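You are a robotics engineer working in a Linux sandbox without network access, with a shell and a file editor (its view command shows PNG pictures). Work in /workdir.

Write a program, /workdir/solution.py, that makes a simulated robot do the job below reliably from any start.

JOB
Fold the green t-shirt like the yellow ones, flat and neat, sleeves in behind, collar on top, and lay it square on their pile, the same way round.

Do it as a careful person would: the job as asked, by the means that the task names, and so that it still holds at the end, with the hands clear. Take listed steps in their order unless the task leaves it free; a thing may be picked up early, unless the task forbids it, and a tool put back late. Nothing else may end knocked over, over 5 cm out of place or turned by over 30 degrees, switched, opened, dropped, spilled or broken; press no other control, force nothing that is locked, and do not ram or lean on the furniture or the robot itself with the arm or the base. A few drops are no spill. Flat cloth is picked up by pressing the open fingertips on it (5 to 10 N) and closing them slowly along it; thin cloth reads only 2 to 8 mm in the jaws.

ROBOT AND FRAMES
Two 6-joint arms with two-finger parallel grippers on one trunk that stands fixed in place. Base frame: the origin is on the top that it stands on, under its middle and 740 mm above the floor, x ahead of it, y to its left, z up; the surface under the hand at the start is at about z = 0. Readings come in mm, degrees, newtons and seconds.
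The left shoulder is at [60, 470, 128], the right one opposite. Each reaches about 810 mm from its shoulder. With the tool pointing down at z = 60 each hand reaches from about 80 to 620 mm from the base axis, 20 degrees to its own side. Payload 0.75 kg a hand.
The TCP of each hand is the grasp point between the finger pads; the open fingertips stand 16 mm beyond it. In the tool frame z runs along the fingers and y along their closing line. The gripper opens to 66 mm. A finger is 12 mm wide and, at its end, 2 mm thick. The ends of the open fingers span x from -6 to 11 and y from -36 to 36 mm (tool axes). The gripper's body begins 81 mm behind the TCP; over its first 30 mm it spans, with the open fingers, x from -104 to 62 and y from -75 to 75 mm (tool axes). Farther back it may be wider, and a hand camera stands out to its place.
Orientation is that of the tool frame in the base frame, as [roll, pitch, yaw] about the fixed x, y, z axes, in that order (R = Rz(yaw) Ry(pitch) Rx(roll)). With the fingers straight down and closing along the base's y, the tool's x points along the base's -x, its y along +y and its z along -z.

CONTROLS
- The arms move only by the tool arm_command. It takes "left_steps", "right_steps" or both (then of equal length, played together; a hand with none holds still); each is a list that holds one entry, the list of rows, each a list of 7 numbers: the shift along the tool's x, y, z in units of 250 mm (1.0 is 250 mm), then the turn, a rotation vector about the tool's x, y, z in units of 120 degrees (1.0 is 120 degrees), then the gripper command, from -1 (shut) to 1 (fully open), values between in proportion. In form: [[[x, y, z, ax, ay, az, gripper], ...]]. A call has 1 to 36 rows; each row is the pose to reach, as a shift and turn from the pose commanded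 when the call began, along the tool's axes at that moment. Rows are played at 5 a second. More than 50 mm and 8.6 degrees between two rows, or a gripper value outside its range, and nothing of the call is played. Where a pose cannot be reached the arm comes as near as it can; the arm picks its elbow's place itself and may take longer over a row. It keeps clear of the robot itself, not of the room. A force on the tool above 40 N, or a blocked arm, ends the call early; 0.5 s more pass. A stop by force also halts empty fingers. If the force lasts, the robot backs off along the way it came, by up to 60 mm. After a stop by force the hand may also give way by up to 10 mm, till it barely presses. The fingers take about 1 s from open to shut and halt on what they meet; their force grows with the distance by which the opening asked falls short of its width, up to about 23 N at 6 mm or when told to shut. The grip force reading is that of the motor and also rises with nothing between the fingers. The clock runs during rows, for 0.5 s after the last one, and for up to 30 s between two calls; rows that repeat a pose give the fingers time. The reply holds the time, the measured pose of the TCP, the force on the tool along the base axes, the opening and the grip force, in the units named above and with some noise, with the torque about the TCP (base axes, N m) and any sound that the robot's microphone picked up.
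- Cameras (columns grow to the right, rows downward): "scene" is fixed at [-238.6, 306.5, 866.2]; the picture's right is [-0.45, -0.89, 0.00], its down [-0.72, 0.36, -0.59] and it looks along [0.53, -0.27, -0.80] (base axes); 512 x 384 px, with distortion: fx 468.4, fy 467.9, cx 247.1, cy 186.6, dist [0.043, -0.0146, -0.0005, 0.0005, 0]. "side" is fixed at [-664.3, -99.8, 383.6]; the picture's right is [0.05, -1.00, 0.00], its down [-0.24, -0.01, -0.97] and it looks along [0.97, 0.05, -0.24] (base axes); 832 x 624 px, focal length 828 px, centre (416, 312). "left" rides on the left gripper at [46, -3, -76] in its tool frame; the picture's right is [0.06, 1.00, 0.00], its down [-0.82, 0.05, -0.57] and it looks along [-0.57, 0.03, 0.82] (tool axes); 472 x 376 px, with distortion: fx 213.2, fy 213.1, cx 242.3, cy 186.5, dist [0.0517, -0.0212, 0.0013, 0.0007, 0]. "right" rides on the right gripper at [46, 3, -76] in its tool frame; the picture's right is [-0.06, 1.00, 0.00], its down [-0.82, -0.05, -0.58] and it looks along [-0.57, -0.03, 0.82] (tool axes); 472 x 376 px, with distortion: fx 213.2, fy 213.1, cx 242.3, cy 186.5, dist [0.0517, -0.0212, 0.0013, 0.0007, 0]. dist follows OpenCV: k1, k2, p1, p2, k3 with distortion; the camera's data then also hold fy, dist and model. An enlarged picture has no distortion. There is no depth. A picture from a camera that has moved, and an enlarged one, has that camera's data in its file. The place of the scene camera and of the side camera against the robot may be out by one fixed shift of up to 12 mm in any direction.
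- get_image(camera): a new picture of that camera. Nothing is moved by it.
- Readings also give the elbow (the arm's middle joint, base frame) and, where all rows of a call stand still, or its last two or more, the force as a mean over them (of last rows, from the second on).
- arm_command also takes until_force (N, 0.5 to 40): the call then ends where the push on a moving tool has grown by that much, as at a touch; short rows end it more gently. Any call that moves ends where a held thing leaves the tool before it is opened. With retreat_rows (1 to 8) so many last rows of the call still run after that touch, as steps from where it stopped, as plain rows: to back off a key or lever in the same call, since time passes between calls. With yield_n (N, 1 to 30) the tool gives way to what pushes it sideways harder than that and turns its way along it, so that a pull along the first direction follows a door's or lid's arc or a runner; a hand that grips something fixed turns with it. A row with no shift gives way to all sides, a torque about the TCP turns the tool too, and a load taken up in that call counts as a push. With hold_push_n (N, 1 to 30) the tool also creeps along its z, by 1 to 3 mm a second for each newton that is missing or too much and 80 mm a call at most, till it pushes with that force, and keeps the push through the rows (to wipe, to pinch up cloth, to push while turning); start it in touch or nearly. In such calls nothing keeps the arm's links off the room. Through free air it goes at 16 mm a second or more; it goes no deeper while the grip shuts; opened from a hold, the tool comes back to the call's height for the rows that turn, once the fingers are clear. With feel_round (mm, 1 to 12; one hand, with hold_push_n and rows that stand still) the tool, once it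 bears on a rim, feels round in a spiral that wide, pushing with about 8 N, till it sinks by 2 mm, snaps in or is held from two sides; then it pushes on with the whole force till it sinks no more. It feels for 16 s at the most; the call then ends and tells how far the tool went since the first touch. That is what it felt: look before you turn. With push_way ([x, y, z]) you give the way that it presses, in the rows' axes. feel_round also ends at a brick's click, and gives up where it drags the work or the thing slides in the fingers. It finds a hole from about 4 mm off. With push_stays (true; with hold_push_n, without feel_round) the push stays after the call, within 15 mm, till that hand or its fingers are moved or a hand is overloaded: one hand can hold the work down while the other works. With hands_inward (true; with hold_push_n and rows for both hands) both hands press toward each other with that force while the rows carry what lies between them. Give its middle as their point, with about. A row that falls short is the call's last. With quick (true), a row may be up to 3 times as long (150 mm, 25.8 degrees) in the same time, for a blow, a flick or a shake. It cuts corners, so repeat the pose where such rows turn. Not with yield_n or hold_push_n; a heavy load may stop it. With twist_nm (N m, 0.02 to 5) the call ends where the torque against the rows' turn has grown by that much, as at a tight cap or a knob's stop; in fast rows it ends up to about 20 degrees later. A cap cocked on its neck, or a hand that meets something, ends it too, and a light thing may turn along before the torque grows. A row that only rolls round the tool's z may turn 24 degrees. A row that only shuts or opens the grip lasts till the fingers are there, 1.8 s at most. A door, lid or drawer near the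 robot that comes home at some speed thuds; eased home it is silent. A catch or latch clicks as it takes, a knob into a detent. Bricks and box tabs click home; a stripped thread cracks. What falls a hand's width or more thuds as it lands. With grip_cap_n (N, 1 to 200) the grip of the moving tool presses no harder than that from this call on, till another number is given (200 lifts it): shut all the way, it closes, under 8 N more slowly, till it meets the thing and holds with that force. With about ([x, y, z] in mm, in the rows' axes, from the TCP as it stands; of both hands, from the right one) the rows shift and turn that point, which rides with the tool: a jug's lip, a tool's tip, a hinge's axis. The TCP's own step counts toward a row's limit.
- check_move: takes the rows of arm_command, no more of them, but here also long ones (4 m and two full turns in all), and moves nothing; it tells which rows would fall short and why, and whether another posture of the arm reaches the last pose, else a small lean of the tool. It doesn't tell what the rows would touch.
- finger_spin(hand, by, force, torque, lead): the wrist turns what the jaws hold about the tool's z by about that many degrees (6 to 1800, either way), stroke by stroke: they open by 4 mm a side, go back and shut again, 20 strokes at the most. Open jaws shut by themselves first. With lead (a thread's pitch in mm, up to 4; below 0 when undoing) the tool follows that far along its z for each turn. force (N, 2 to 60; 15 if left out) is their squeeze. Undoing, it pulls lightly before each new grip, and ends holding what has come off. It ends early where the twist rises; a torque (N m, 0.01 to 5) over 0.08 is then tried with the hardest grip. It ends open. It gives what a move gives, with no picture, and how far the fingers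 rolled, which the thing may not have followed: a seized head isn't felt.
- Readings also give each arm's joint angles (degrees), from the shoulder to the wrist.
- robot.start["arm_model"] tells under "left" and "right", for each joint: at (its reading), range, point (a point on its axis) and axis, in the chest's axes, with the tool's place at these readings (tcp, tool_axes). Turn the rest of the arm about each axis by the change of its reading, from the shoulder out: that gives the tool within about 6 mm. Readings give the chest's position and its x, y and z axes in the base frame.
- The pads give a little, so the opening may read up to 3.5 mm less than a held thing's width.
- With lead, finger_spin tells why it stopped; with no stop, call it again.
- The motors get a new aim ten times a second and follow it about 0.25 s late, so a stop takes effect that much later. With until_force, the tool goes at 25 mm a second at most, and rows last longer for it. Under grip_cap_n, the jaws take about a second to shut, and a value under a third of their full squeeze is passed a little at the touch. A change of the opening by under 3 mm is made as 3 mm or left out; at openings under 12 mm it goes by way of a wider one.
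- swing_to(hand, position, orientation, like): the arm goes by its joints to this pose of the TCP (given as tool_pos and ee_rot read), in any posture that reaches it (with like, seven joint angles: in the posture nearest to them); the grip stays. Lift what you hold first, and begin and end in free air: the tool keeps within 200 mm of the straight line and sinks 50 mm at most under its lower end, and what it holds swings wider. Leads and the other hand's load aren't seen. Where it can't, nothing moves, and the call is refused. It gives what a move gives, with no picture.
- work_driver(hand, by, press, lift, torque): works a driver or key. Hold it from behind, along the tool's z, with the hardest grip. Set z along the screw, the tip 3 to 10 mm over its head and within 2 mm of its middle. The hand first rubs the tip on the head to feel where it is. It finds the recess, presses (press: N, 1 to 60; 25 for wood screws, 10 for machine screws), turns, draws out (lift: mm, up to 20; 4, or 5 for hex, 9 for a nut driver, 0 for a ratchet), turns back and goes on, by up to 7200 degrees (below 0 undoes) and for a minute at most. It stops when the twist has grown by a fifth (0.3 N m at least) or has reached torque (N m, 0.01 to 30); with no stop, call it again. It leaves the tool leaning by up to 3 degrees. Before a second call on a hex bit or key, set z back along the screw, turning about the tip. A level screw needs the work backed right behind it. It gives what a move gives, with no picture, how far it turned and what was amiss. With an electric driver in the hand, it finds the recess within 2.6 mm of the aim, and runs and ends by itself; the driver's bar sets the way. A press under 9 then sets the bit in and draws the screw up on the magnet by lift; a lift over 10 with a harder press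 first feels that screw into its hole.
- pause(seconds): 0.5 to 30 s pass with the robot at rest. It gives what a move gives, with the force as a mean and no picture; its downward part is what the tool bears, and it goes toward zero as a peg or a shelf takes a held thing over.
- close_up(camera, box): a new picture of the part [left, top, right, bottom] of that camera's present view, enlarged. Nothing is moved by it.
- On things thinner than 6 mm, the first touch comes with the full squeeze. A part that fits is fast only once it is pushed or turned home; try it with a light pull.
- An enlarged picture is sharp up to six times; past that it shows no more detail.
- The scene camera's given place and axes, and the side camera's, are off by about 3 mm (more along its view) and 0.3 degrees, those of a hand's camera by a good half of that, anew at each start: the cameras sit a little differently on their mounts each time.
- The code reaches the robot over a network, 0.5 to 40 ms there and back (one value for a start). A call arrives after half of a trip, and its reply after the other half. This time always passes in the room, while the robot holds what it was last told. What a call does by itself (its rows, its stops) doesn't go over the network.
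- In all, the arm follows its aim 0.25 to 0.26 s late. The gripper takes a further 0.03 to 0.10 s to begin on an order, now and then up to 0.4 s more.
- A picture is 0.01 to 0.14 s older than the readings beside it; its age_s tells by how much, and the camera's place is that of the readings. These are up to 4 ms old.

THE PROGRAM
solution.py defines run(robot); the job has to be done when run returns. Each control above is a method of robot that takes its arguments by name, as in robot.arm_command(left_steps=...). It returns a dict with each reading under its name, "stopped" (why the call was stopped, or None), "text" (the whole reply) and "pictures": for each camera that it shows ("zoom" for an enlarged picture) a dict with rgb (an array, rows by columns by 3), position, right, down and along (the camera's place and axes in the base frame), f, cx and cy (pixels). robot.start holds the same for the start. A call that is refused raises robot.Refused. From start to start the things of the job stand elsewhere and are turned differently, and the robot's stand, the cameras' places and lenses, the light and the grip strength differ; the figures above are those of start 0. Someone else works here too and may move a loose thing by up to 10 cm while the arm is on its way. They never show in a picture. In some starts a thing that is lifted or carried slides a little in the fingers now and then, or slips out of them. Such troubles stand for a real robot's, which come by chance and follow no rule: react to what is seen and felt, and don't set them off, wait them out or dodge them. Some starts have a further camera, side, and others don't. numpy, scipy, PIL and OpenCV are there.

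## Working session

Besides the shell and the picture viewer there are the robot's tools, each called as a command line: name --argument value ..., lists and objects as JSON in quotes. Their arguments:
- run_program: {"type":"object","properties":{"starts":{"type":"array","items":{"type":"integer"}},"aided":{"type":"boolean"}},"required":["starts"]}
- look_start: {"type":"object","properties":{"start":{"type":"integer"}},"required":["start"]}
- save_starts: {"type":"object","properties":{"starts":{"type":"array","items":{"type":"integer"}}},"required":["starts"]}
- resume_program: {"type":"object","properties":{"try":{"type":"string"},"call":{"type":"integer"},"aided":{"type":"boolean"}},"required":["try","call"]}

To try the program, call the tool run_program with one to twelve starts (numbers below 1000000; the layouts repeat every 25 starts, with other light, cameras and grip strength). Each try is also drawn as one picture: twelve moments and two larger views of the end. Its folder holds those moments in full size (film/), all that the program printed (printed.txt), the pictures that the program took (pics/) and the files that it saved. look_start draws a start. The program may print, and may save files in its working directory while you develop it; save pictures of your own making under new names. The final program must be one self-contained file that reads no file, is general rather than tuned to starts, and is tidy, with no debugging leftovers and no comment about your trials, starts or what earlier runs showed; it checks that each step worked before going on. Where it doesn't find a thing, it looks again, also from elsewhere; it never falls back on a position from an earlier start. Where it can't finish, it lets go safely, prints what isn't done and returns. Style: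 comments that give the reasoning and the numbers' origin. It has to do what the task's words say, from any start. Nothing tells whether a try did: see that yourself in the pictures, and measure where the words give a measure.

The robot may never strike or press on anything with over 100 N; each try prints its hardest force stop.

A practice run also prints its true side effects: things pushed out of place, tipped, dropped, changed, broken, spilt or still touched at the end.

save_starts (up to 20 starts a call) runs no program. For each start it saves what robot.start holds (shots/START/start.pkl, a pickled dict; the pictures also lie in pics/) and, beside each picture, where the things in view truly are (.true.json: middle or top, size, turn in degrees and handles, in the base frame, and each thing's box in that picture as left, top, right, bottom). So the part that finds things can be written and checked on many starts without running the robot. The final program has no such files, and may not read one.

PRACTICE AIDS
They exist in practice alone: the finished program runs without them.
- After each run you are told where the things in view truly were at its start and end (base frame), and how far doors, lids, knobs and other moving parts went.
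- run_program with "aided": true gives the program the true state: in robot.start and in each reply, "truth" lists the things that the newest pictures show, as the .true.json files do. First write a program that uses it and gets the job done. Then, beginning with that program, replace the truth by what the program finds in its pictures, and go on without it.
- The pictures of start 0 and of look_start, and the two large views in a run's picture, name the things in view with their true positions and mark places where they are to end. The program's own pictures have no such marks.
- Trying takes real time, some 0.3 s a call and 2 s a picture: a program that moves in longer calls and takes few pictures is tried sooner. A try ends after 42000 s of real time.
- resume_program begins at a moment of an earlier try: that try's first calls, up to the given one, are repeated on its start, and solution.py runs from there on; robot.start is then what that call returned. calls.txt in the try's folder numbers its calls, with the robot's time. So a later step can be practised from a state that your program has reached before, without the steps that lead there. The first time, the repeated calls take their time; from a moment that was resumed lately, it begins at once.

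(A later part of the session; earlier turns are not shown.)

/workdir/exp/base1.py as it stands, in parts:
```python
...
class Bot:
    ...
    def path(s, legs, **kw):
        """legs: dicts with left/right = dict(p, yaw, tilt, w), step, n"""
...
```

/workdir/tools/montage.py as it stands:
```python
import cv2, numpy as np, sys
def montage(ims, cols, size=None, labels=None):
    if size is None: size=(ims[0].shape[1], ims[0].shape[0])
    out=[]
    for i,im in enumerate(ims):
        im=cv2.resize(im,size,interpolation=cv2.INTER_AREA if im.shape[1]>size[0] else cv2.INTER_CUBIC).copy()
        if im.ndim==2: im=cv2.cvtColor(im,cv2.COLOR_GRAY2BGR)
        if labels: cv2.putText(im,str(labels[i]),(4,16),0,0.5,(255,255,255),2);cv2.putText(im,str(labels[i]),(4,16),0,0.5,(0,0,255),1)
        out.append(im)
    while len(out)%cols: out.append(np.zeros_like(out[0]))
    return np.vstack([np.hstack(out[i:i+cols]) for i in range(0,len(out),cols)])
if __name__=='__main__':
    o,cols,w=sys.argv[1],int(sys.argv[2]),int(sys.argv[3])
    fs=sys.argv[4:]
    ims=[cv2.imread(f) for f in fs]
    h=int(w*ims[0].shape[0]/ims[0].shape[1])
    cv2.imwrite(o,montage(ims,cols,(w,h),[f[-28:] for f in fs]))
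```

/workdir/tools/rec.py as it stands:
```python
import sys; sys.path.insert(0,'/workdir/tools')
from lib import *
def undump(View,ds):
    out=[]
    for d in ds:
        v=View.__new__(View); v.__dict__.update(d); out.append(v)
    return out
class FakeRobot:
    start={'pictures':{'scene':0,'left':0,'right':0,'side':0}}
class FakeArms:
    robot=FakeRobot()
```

View /workdir/view/sheet.jpg

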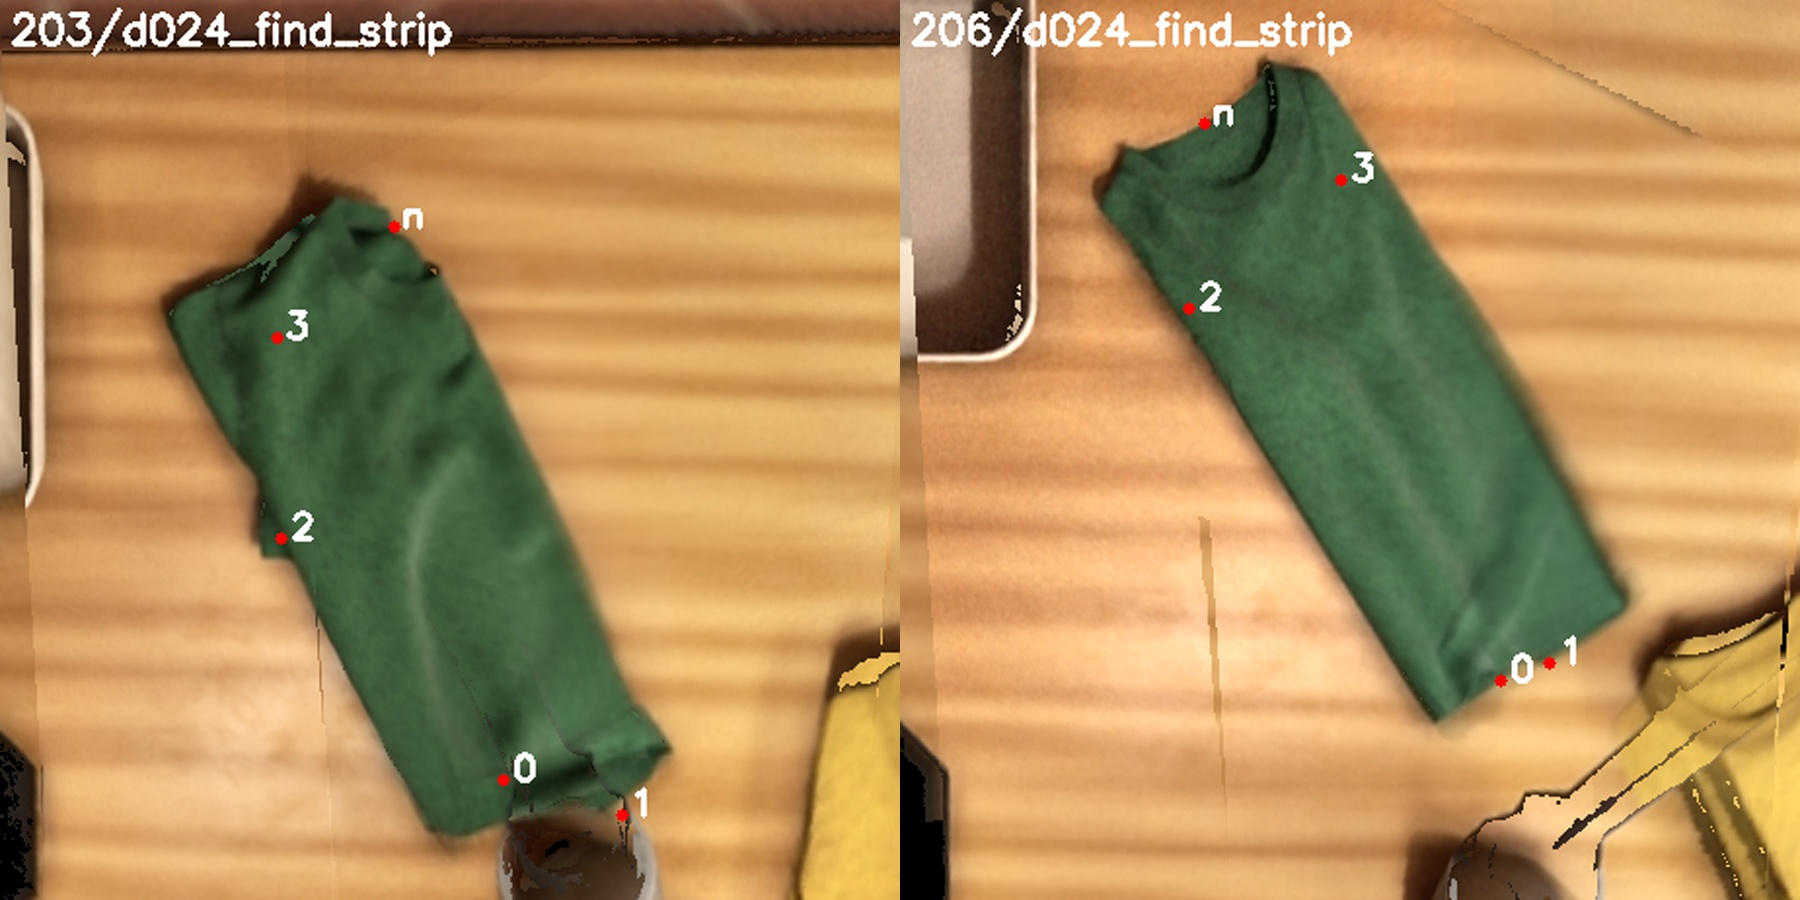

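View /workdir/runs/012_start203/film.png

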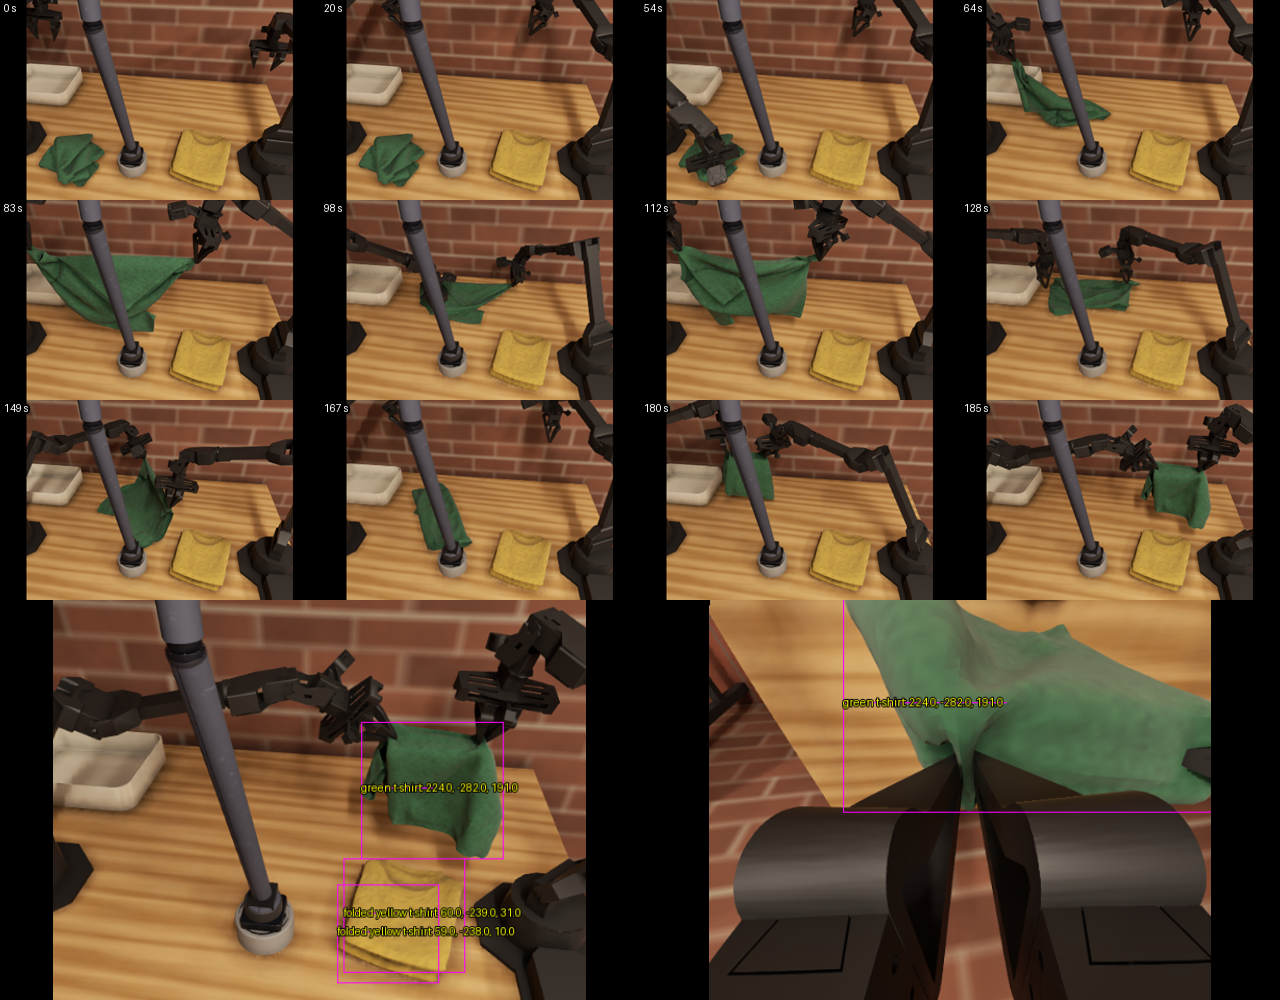

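```bash
cd /workdir; for s in 200 201 202 203 206 207 208 209 211 212 218; do echo "== $s"; grep -B1 'SNAP .* nip' runs/012_start$s/log.txt | grep '#' | sed -E 's/^ *//; s/\[[^]]*\]//g' | cut -c1-150; done; sed -n '/> take_corner/,$p' runs/012_start201/log.txt | cut -c1-230 | grep -v POSES | head -90
```

```text
== 200
#37 t=50.1 rows 6 real 225 l  w 3.8 g 33.2 Fz -5 
#55 t=76.8 rows 6 real 273 r  w 3.4 g 14.3 Fz -2 
#76 t=101.3 rows 6 real 230 l  w 3.0 g 33.0 Fz -5 
#110 t=134.7 rows 6 real 146 r  w 3.0 g 32.9 Fz -4 
#128 t=159.0 rows 6 real 271 l  w 4.0 g 7.5 Fz -2 
== 201
#37 t=55.4 rows 6 real 317 l  w 2.8 g 20.6 Fz -5 
#71 t=95.7 rows 6 real 262 l  w 4.3 g 20.9 Fz -5 
== 202
#37 t=54.2 rows 6 real 621 l  w 3.6 g 10.3 Fz -3 
#55 t=78.5 rows 6 real 260 r  w 1.9 g 12.2 Fz -4 
#76 t=108.8 rows 6 real 538 l  w 3.2 g 8.1 Fz -4 
#110 t=143.9 rows 6 real 115 r  w 2.5 g 33.0 Fz -3 
#128 t=165.2 rows 6 real 83 l  w 6.7 g 21.0 Fz -3 
== 203
#37 t=53.7 rows 6 real 591 l  w 2.4 g 11.9 Fz -5 
#55 t=78.7 rows 6 real 212 r  w 3.7 g 11.5 Fz -4 
#76 t=106.4 rows 6 real 442 l  w 3.7 g 6.4 Fz -4 
#102 t=138.5 rows 6 real 523 l  w 2.6 g 8.4 Fz -5 r  w 3.5 g 33.6 Fz -5 
#135 t=177.9 rows 6 real 131 l  w 4.4 g 33.1 Fz -5 r  w 3.5 g 33.4 Fz -4 
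== 206
#37 t=53.7 rows 6 real 617 l  w 3.0 g 6.3 Fz -4 
#55 t=78.8 rows 6 real 268 r  w 3.2 g 3.9 Fz -5 
#76 t=103.2 rows 6 real 221 l  w 3.2 g 28.1 Fz -4 
#102 t=136.6 rows 6 real 498 l  w 3.6 g 9.5 Fz -4 r  w 3.2 g 7.7 Fz -4 
#135 t=184.5 rows 6 real 504 l  w 3.6 g 26.8 Fz -5 r  w 3.6 g 27.9 Fz -4 
== 207
#37 t=52.6 rows 6 real 281 l  w 3.1 g 25.9 Fz -6 
#55 t=73.7 rows 6 real 78 r  w 3.5 g 21.1 Fz -2 
#79 t=99.4 rows 6 real 201 l  w 2.4 g 19.6 Fz -2 
#100 t=123.8 rows 6 real 179 l  w 2.8 g 26.2 Fz -4 
== 208
#37 t=54.8 rows 6 real 642 l  w 3.1 g 10.4 Fz -6 
#55 t=74.6 rows 6 real 111 r  w 2.5 g 33.2 Fz -3 
#76 t=97.4 rows 6 real 189 l  w 3.1 g 32.6 Fz -4 
#110 t=131.7 rows 6 real 154 r  w 2.2 g 32.8 Fz -4 
#128 t=152.8 rows 6 real 113 l  w 3.4 g 33.1 Fz -2 
== 209
#37 t=49.6 rows 6 real 308 l  w 3.5 g 33.4 Fz -4 
#55 t=70.8 rows 6 real 180 r  w 3.2 g 32.9 Fz -3 
#79 t=95.5 rows 6 real 151 l  w 3.5 g 32.8 Fz -2 
#100 t=123.5 rows 6 real 304 l  w 3.8 g 11.7 Fz -5 
== 211
#37 t=56.3 rows 6 real 280 l  w 3.4 g 21.8 Fz -5 
#55 t=80.9 rows 6 real 268 r  w 3.0 g 6.3 Fz -2 
#76 t=113.8 rows 6 real 241 l  w 3.4 g 21.8 Fz -4 
#110 t=146.4 rows 6 real 132 r  w 5.3 g 14.5 Fz -3 
#128 t=167.5 rows 6 real 169 l  w 5.3 g 22.1 Fz -4 
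== 212
#37 t=50.1 rows 6 real 255 l  w 3.8 g 20.6 Fz -5 
#55 t=71.4 rows 6 real 162 r  w 3.5 g 20.3 Fz -2 
#79 t=96.5 rows 6 real 89 l  w 3.8 g 20.9 Fz -2 
#100 t=120.9 rows 6 real 172 l  w 3.8 g 18.7 Fz -4 
#126 t=154.4 rows 6 real 170 l  w 3.5 g 21.0 Fz -1 r  w 2.8 g 20.5 Fz -5 
#147 t=182.6 rows 6 real 206 l  w 3.8 g 20.6 Fz -4 
== 218
#37 t=53.5 rows 6 real 747 l  w 3.4 g 11.5 Fz -6 
#55 t=78.6 rows 6 real 269 r  w 3.0 g 14.3 Fz -4 
#76 t=101.8 rows 6 real 188 l  w 3.4 g 33.4 Fz -4 
#110 t=142.7 rows 6 real 246 r  w 2.7 g 8.6 Fz -2 
> take_corner () t=20 real=126
  #26 t=38.0 rows 5 real 56 l [383. 297. 348.] w 66.0 g 0.0 Fz 0 r [ 376. -300.  349.] w 66.0 g 0.1 Fz -4 
  #30 t=39.6 rows 5 real 5 l [386. 242. 358.] w 66.0 g 0.0 Fz 6 r [ 381. -243.  365.] w 66.0 g 0.1 Fz 4 
  > pinch ({left:fn}) t=40 real=197
    #33 t=44.7 rows 18 real 15 l [ 93.  91. 144.] w 66.0 g 0.0 Fz -2 
    > nip ({left:P([89. 89.  0.],y-158,l[-19.  -8.])},6.0) t=45 real=216
      #35 t=51.3 rows 27 real 66 l [95. 88. 33.] w 37.7 g 0.1 Fz 3 
      #36 t=52.5 rows 3 real 148 l [96. 85. 21.] w 37.8 g 0.3 Fz 17 
      #37 t=55.4 rows 6 real 317 l [94. 94. 39.] w 2.8 g 20.6 Fz -5 
      SNAP 2 nip corners [[216, 93, 3], [185, 149, 2], [252, 180, 1], [78, 94, 7]] neck [155, 189, 2] open 0.21 top 64.0
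< take_corner left
> take_far_corners (left) t=55 real=753
  > trail (left) t=55 real=753
    > guide ({left:[ 87.  89. 130.]},{left:[170.  89. 330.]},{left:[337.  -2. 545.]}) t=55 real=753
      #40 t=59.6 rows 16 real 313 l [321.   5. 547.] w 2.5 g 19.1 Fz -11 
      SNAP 4 trail corners [[426, 18, 386], [361, 0, 203], [412, -74, 160], [322, -17, 517]] neck [385, 33, 291] open 0.11 top 547.0
    > guide ({left:[ 89. 246. 260.]}) t=60 real=1071
      #43 t=63.7 rows 17 real 176 l [ 92. 244. 274.] w 2.4 g 19.0 Fz 3 
      SNAP 5 trail corners [[186, 269, 111], [184, 224, 2], [232, 94, 7], [78, 239, 234]] neck [155, 272, 13] open 0.17 top 274.0
  < trail Lie([322.  12.],135.0)
  #46 t=65.3 rows 5 real 94 r [ 376. -298.  349.] w 66.0 g 0.0 Fz -1 
  #49 t=66.9 rows 5 real 97 r [ 381. -243.  363.] w 66.0 g 0.0 Fz 8 
  > pinch ({right:fn}) t=67 real=1451
    SETBACK a corner of the shirt is not where it should be
> let_go () t=67 real=1451
  > release () t=67 real=1451
    SNAP 7 release corners [[184, 268, 109], [184, 224, 2], [232, 94, 7], [78, 240, 233]] neck [155, 271, 10] open 0.17 top 273.0
  #53 t=69.0 rows 5 real 59 r [ 376. -300.  350.] w 66.0 g 0.0 Fz -5 
  > guide ({left:[225.  72. 400.]},{left:[225.  72.  70.]}) t=69 real=1541
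    #54 t=73.2 rows 17 real 143 l [224.  70.  92.] w 2.4 g 19.2 Fz 4 
    SNAP 8 let_go corners [[326, 102, 2], [247, 95, 1], [248, 17, 1], [221, 59, 59]] neck [250, 143, 7] open 0.16 top 99.0
  > release (left) t=73 real=1691
    #57 t=79.4 rows 4 real 345 l [220.  82. 109.] w 30.4 g 0.1 Fz -5 
    SNAP 9 release corners [[326, 102, 2], [247, 95, 1], [248, 17, 1], [222, 62, 63]] neck [250, 143, 7] open 0.16 top 109.0
  #60 t=82.0 rows 10 real 78 l [381. 299. 346.] w 65.9 g 0.0 Fz -8 
> take_corner () t=82 real=2119
  #64 t=83.6 rows 5 real 4 l [386. 242. 360.] w 65.9 g 0.0 Fz 7 r [ 381. -244.  363.] w 66.0 g 0.0 Fz 8 
  > pinch ({left:fn}) t=84 real=2129
    #67 t=89.0 rows 19 real 14 l [298. 122. 149.] w 65.9 g 0.1 Fz 2 
    > nip ({left:P([308. 112.   0.],y18,l[0. 0.])},6.0) t=89 real=2145
      #69 t=91.0 rows 4 real 26 l [310. 105.  37.] w 42.1 g 0.2 Fz 3 
      #70 t=92.6 rows 3 real 68 l [310. 108.  19.] w 36.6 g 1.8 Fz 14 
      #71 t=95.7 rows 6 real 262 l [307. 115.  35.] w 4.3 g 20.9 Fz -5 
      SNAP 10 nip corners [[315, 122, 18], [246, 94, 1], [248, 17, 1], [225, 50, 53]] neck [250, 144, 8] open 0.16 top 107.0
< take_corner left
> take_far_corners (left) t=96 real=2508
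  > trail (left) t=96 real=2508
    > guide ({left:[307. 114. 130.]},{left:[307. 114. 330.]},{left:[337.  -2. 545.]}) t=96 real=2508
      #74 t=100.0 rows 16 real 292 l [325.   9. 550.] w 4.1 g 20.0 Fz -8 
      SNAP 12 trail corners [[344, -2, 544], [348, -93, 279], [352, 22, 102], [304, 54, 299]] neck [285, -95, 207] open 0.12 top 555.0
    > guide ({left:[ 89. 246. 260.]}) t=100 real=2807
      #77 t=104.2 rows 17 real 258 l [ 90. 242. 274.] w 4.0 g 19.1 Fz 4 
      SNAP 13 trail corners [[99, 241, 254], [78, 139, 22], [259, 138, 1], [98, 295, 30]] neck [98, 109, 3] open 0.22 top 286.0
  < trail Lie([322.  12.],135.0)
  #80 t=105.8 rows 5 real 83 r [ 376. -298.  349.] w 66.0 g 0.1 Fz -4 
  #83 t=107.4 rows 5 real 96 r [ 381. -243.  363.] w 66.0 g 0.1 Fz 6 
  > pinch ({right:fn}) t=107 real=3256
    #85 t=110.8 rows 12 real 185 r [275.  86. 142.] w 66.0 g 0.1 Fz -4 
    > nip ({right:P([254. 126.   0.],y114,l[-8. 18.])},6.0) t=111 real=3445
      #87 t=112.5 rows 4 real 91 r [266. 117.  32.] w 38.2 g 0.1 Fz 3 
      #88 t=114.1 rows 3 real 97 r [268. 118.  24.] w 38.9 g 1.9 Fz 15 
      #89 t=116.1 rows 6 real 114 r [261. 118.  24.] w 17.8 g 0.1 Fz 0 stopped in row 2 (right hand): the held thing left the tool; the commanded pose is now the measured one
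      SETBACK stopped in row 2 (right hand): the held thing left the tool; the commanded pose is now the measured one
> let_go () t=116 real=3747
  > release () t=116 real=3747
    SNAP 15 release corners [[99, 242, 252], [78, 139, 22], [251, 135, 1], [100, 296, 29]] neck [98, 109, 3] open 0.22 top 285.0
  #92 t=119.7 rows 15 real 171 r [ 378. -300.  337.] w 63.8 g 0.0 Fz -6 
  > guide ({left:[225.  72. 400.]},{left:[225.  72.  70.]}) t=120 real=3924
    #93 t=123.8 rows 17 real 260 l [224.  70.  88.] w 4.0 g 19.2 Fz 3 
    SNAP 16 let_go corners [[236, 70, 68], [185, 16, 7], [259, 137, 1], [182, 137, 19]] neck [212, 22, 2] open 0.16 top 104.0
  > release (left) t=124 real=4194
    #96 t=125.6 rows 4 real 138 l [220.  81. 105.] w 30.0 g 0.1 Fz -4 
    SNAP 17 release corners [[232, 66, 64], [185, 16, 8], [258, 138, 1], [180, 139, 18]] neck [213, 22, 3] open 0.16 top 113.0
  #99 t=129.2 rows 15 real 129 l [381. 294. 342.] w 66.0 g 0.0 Fz -8 
SNAP 18 end corners [[231, 66, 64], [185, 16, 8], [258, 138, 1], [180, 139, 17]] neck [213, 22, 4] open 0.16 top 113.0
PILE {'top': np.float64(37.0), 'heading': 26.003345489501953, 'middle': array([ 121., -243.]), 'length': np.float64(227.11955293314543), 'width': np.float64(182.893567954157)} {'name': 'folded yellow t-shirt', 'centre': [128.0, -2
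END 129.2 4467.873671770096 {'name': 'green t-shirt', 'centre': [195.0, 91.0, 34.0], 'corners': [[196.0, -16.0, 34.0], [271.0, 143.0, 10.0], [151.0, 167.0, 12.0], [114.0, 28.0, 10.0]], 'top_z': 113.0, 'own_corners': [[231.0, 66.0,
```

```bash
cd /workdir; python3 - <<'E'
import sys,glob,cv2,re,numpy as np
sys.path.insert(0,'tools')
from montage import montage
ims=[]
for s in (200,208,211,218,202,203):
    for n in ('s008_carry','s010_release','s014_carry','s015_lay_side'):
        im=cv2.imread(f'runs/012_start{s}/{n}.jpg')[:470,:832].copy(); cv2.putText(im,f'{s} {n}',(8,30),0,1,(255,255,255),2); ims.append(im)
cv2.imwrite('view/sheet.jpg',montage(ims,4,(490,277)))
E
for s in 200 208 211 218 202 203 206; do echo $s; grep -A1 -E 'SNAP (8|9|12|14|15) ' runs/012_start$s/log.txt | grep -v '^--' | sed -E 's/^ *//; s/POSES.*TIPS/TIPS/' | paste - - | cut -c1-200; done
```

```text
200
SNAP 8 carry corners [[55, 59, 199], [93, -169, 373], [117, -26, 82], [86, 319, 380]] neck [102, 219, 167] open 0.2 top 397.0	TIPS [ 90. 321. 384.] [  92. -165.  377.]
SNAP 9 lay_diagonal corners [[336, 52, 21], [502, -180, 14], [229, -33, 5], [492, 311, 11]] neck [315, 213, 2] open 0.66 top 33.0	TIPS [497. 315.  16.] [ 499. -174.   16.]
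SNAP 12 nip corners [[329, 47, 24], [505, -181, 14], [231, -12, 9], [494, 320, 17]] neck [302, 203, 14] open 0.62 top 37.0	TIPS [281. 159.  26.] [ 503. -175.   16.]
SNAP 14 carry corners [[74, 154, 389], [86, -132, 377], [56, 169, 236], [100, 251, 80]] neck [84, 299, 338] open 0.15 top 393.0	TIPS [ 77. 279. 380.] [  88. -129.  381.]
SNAP 15 lay_side corners [[506, 162, 42], [495, -123, 10], [358, 172, 15], [207, 246, 8]] neck [464, 312, 2] open 0.46 top 42.0	TIPS [481. 295.  16.] [ 495. -118.   13.]
208
SNAP 8 carry corners [[111, 129, 182], [86, -116, 373], [133, 31, 85], [214, 365, 383]] neck [172, 267, 159] open 0.19 top 389.0	TIPS [213. 374. 385.] [ 87. -96. 373.]
SNAP 9 lay_diagonal corners [[365, 52, 18], [477, -235, 19], [269, -19, 1], [606, 254, 7]] neck [376, 203, 2] open 0.66 top 39.0	TIPS [607. 266.  14.] [ 480. -213.   17.]
SNAP 12 nip corners [[361, 50, 15], [480, -234, 18], [272, -9, 1], [593, 256, 20]] neck [361, 184, 6] open 0.62 top 34.0	TIPS [333. 159.  21.] [ 484. -212.   16.]
SNAP 14 carry corners [[198, -123, 224], [177, -363, 384], [156, -57, 250], [171, 27, 93]] neck [177, 78, 344] open 0.18 top 397.0	TIPS [172.  66. 382.] [ 186. -344.  385.]
SNAP 15 lay_side corners [[441, -115, 2], [583, -351, 18], [456, -51, 14], [312, 44, 11]] neck [571, 94, 1] open 0.52 top 32.0	TIPS [578.  79.  14.] [ 593. -330.   16.]
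211
SNAP 8 carry corners [[166, -34, 193], [203, -274, 373], [218, -125, 94], [194, 218, 385]] neck [191, 117, 164] open 0.18 top 401.0	TIPS [201. 223. 386.] [ 206. -262.  384.]
SNAP 9 lay_diagonal corners [[431, -30, 13], [605, -277, 4], [346, -131, 1], [605, 219, 11]] neck [405, 113, 2] open 0.66 top 28.0	TIPS [611. 218.  15.] [ 610. -272.   15.]
SNAP 12 nip corners [[432, -36, 22], [610, -279, 2], [342, -123, 9], [618, 230, 16]] neck [403, 92, 2] open 0.64 top 29.0	TIPS [388.  48.  15.] [ 615. -274.   14.]
SNAP 14 carry corners [[196, 62, 271], [182, -213, 369], [153, 77, 243], [167, 179, 92]] neck [176, 209, 347] open 0.16 top 394.0	TIPS [183. 189. 381.] [ 196. -211.  378.]
SNAP 15 lay_side corners [[523, 21, 2], [587, -203, 5], [469, 82, 10], [318, 169, 1]] neck [571, 228, 4] open 0.52 top 38.0	TIPS [585. 204.  14.] [ 599. -207.   15.]
218
SNAP 8 carry corners [[112, 82, 193], [102, -156, 375], [149, -11, 97], [188, 334, 380]] neck [174, 230, 166] open 0.18 top 394.0	TIPS [194. 341. 384.] [ 108. -138.  377.]
SNAP 9 lay_diagonal corners [[370, 37, 14], [502, -232, 15], [298, -40, 1], [583, 261, 9]] neck [386, 190, 7] open 0.62 top 29.0	TIPS [592. 268.  15.] [ 509. -216.   16.]
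SNAP 12 nip corners [[371, 33, 19], [505, -232, 15], [293, -31, 1], [564, 258, 15]] neck [366, 177, 11] open 0.59 top 34.0	TIPS [346. 145.  23.] [ 512. -216.   16.]
SNAP 14 carry corners [[130, 153, 365], [128, -142, 379], [136, 157, 232], [185, 254, 101]] neck [165, 288, 350] open 0.16 top 395.0	TIPS [165. 271. 382.] [ 141. -129.  379.]
SNAP 15 lay_side corners [[567, 124, 41], [533, -167, 16], [426, 138, 18], [345, 241, 10]] neck [562, 276, 2] open 0.43 top 45.0	TIPS [568. 253.  14.] [ 546. -156.   17.]
202
SNAP 8 carry corners [[101, 109, 184], [50, -122, 370], [122, 18, 84], [216, 333, 384]] neck [193, 245, 163] open 0.19 top 396.0	TIPS [228. 341. 384.] [  59. -119.  381.]
SNAP 9 lay_diagonal corners [[349, 21, 13], [432, -266, 13], [237, -29, 2], [604, 188, 16]] neck [386, 174, 2] open 0.65 top 32.0	TIPS [616. 195.  20.] [ 444. -263.   19.]
SNAP 12 nip corners [[347, 22, 15], [435, -266, 12], [243, -18, 11], [583, 217, 14]] neck [368, 171, 15] open 0.63 top 33.0	TIPS [343. 136.  23.] [ 447. -262.   19.]
SNAP 14 carry corners [[238, -302, 111], [189, -363, 380], [155, -68, 253], [231, 17, 91]] neck [187, 68, 343] open 0.18 top 396.0	TIPS [188.  53. 384.] [ 201. -364.  386.]
SNAP 15 lay_side corners [[358, -305, 8], [591, -343, 9], [463, -63, 18], [317, 26, 1]] neck [570, 85, 2] open 0.68 top 37.0	TIPS [593.  65.  16.] [ 604. -345.   15.]
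203
SNAP 8 carry corners [[23, 16, 225], [75, -176, 370], [95, -47, 80], [85, 291, 380]] neck [68, 192, 157] open 0.2 top 393.0	TIPS [ 91. 305. 384.] [  91. -180.  378.]
SNAP 9 lay_diagonal corners [[325, 15, 9], [478, -189, 14], [226, -58, 1], [488, 284, 11]] neck [280, 179, 7] open 0.63 top 41.0	TIPS [497. 302.  14.] [ 496. -188.   22.]
SNAP 12 nip corners [[326, 10, 20], [482, -192, 11], [219, -43, 1], [509, 260, 14]] neck [271, 168, 8] open 0.62 top 40.0	TIPS [267. 143.  25.] [ 501. -190.   20.]
SNAP 14 carry corners [[121, -87, 140], [88, -123, 375], [44, 164, 231], [101, 205, 101]] neck [86, 286, 349] open 0.2 top 396.0	TIPS [ 90. 273. 384.] [ 104. -131.  376.]
SNAP 15 lay_side corners [[317, -91, 7], [492, -123, 13], [353, 161, 15], [249, 212, 7]] neck [473, 304, 7] open 0.61 top 35.0	TIPS [497. 292.  15.] [ 507. -126.   18.]
206
SNAP 8 carry corners [[148, -21, 187], [174, -225, 367], [214, -101, 87], [163, 266, 372]] neck [190, 138, 158] open 0.21 top 390.0	TIPS [177. 267. 382.] [ 186. -222.  382.]
SNAP 9 lay_diagonal corners [[405, -10, 9], [574, -229, 5], [332, -100, 1], [576, 266, 17]] neck [387, 144, 3] open 0.63 top 33.0	TIPS [591. 263.  16.] [ 589. -225.   17.]
SNAP 12 nip corners [[405, -12, 11], [576, -231, 3], [326, -86, 3], [572, 258, 12]] neck [375, 135, 9] open 0.61 top 32.0	TIPS [363.  89.  17.] [ 591. -226.   15.]
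SNAP 14 carry corners [[194, -117, 107], [161, -169, 372], [140, 119, 237], [151, 207, 88]] neck [160, 249, 345] open 0.16 top 396.0	TIPS [167. 227. 382.] [ 176. -171.  379.]
SNAP 15 lay_side corners [[345, -128, 2], [569, -170, 12], [445, 123, 12], [292, 220, 5]] neck [551, 271, 2] open 0.69 top 30.0	TIPS [574. 244.  17.] [ 583. -166.   15.]
```

View /workdir/view/sheet.jpg

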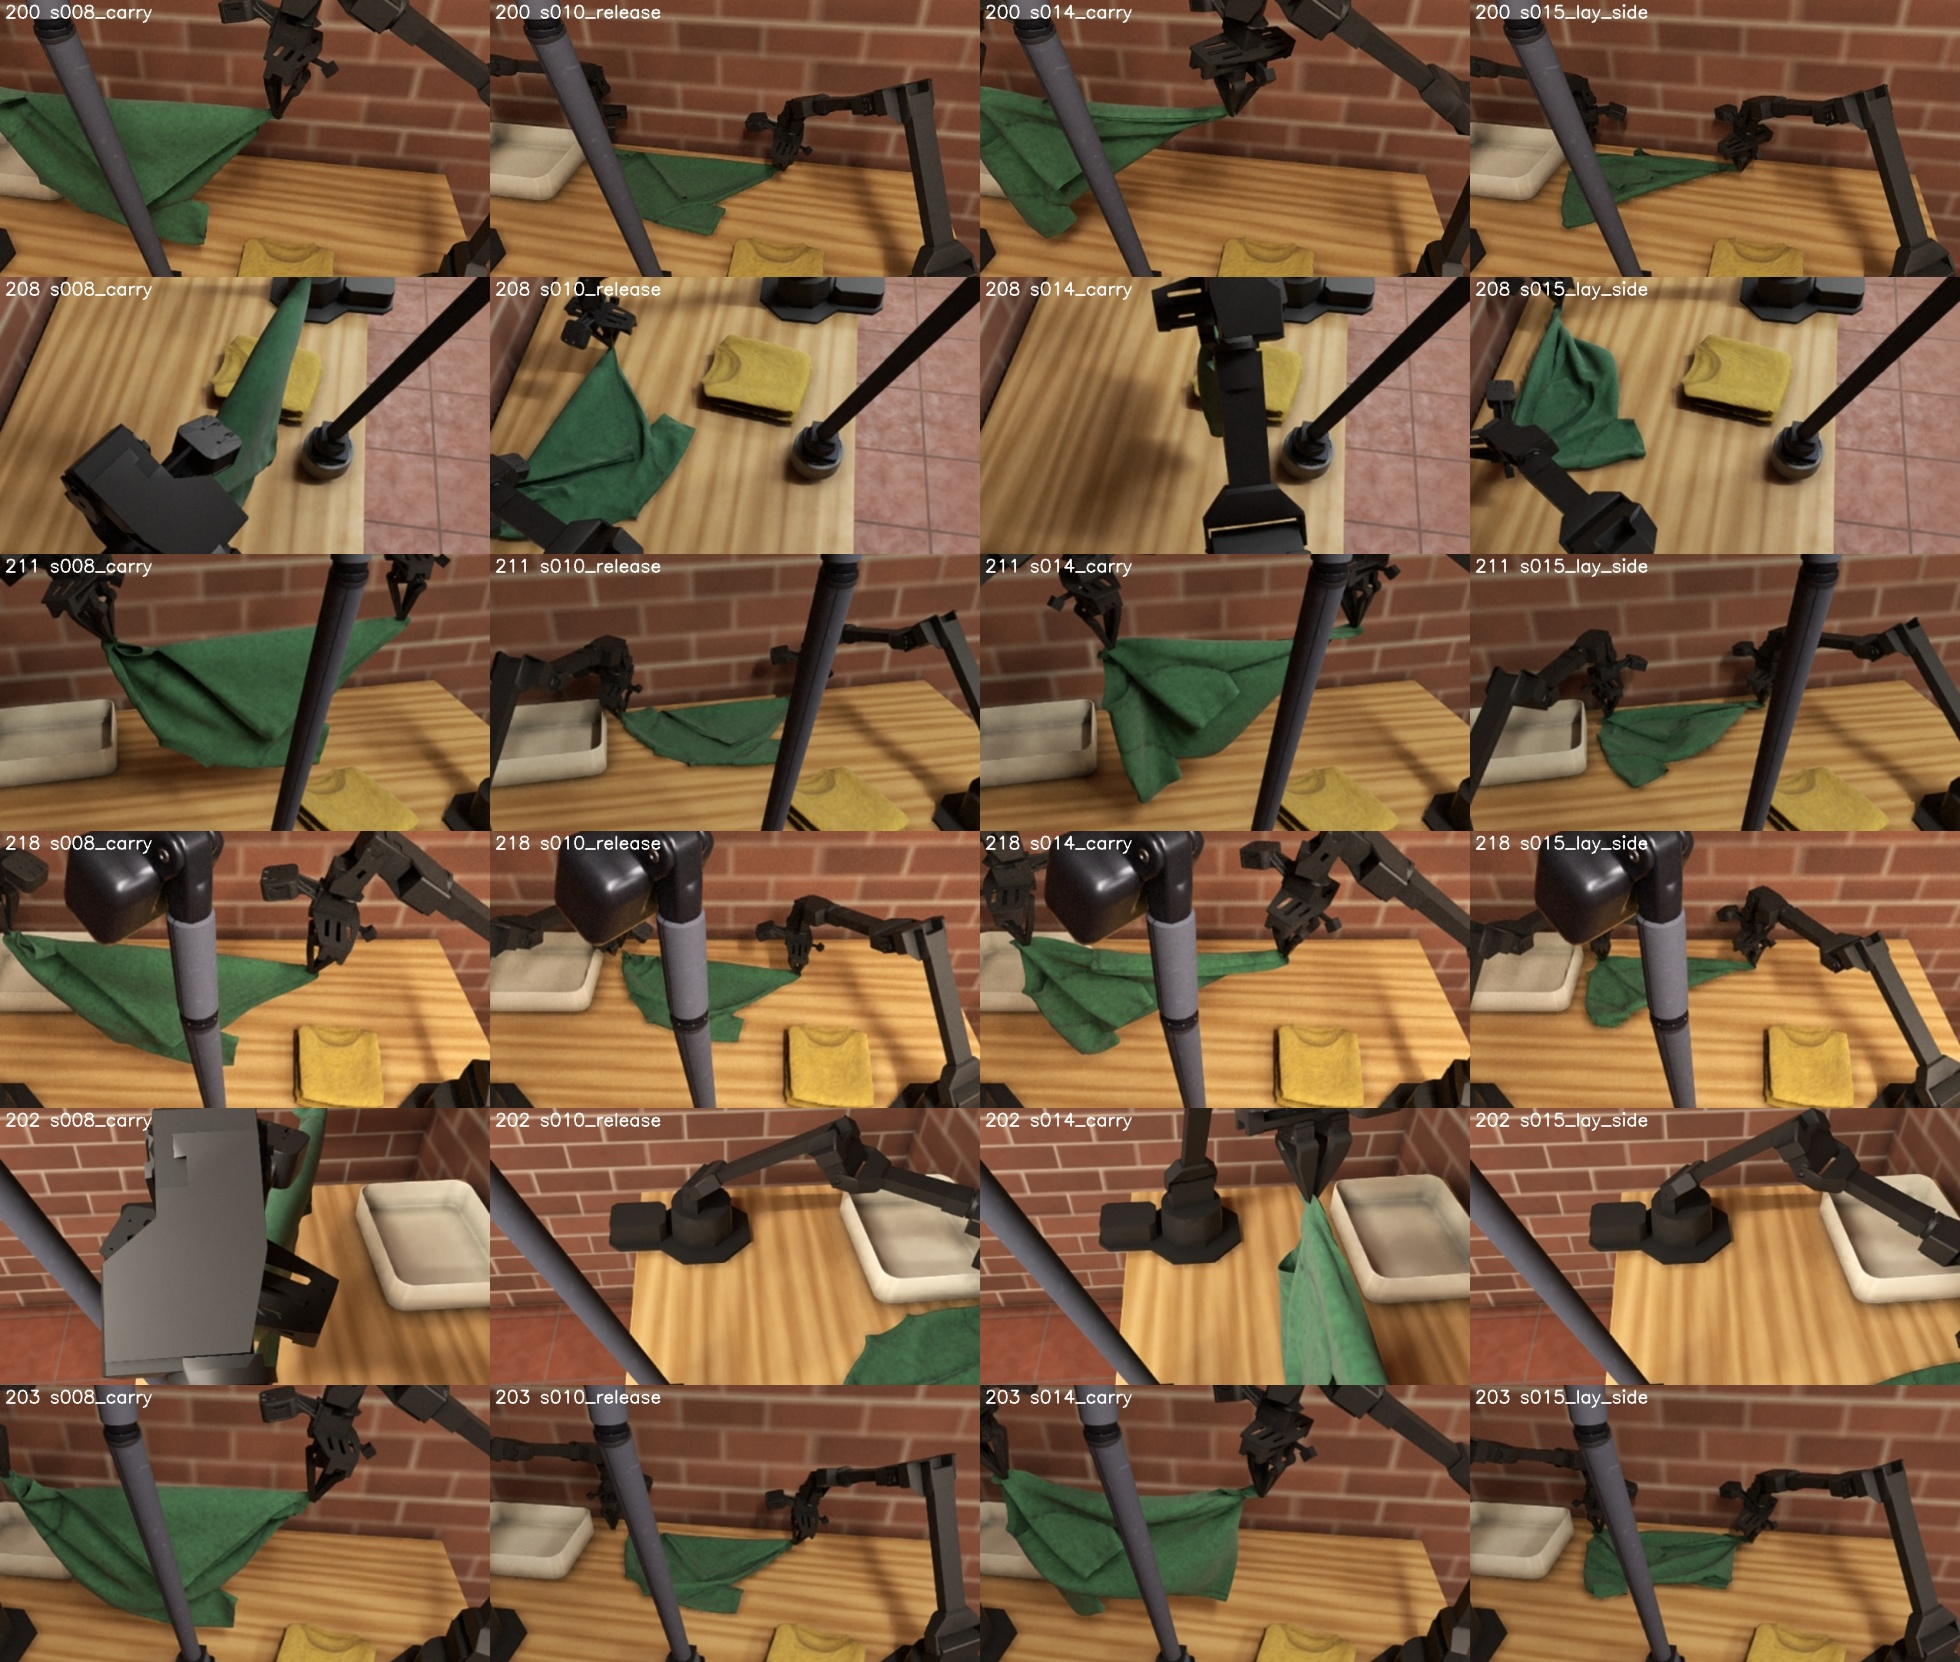

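```bash
cd /workdir; ls runs/012_start*/d*tell_lay.pkl | wc -l; BOX="(140,700,-380,400)" python3 tools/top.py view/sheet.jpg 4 runs/012_start*/d*tell_lay.pkl
```

```text
15
```

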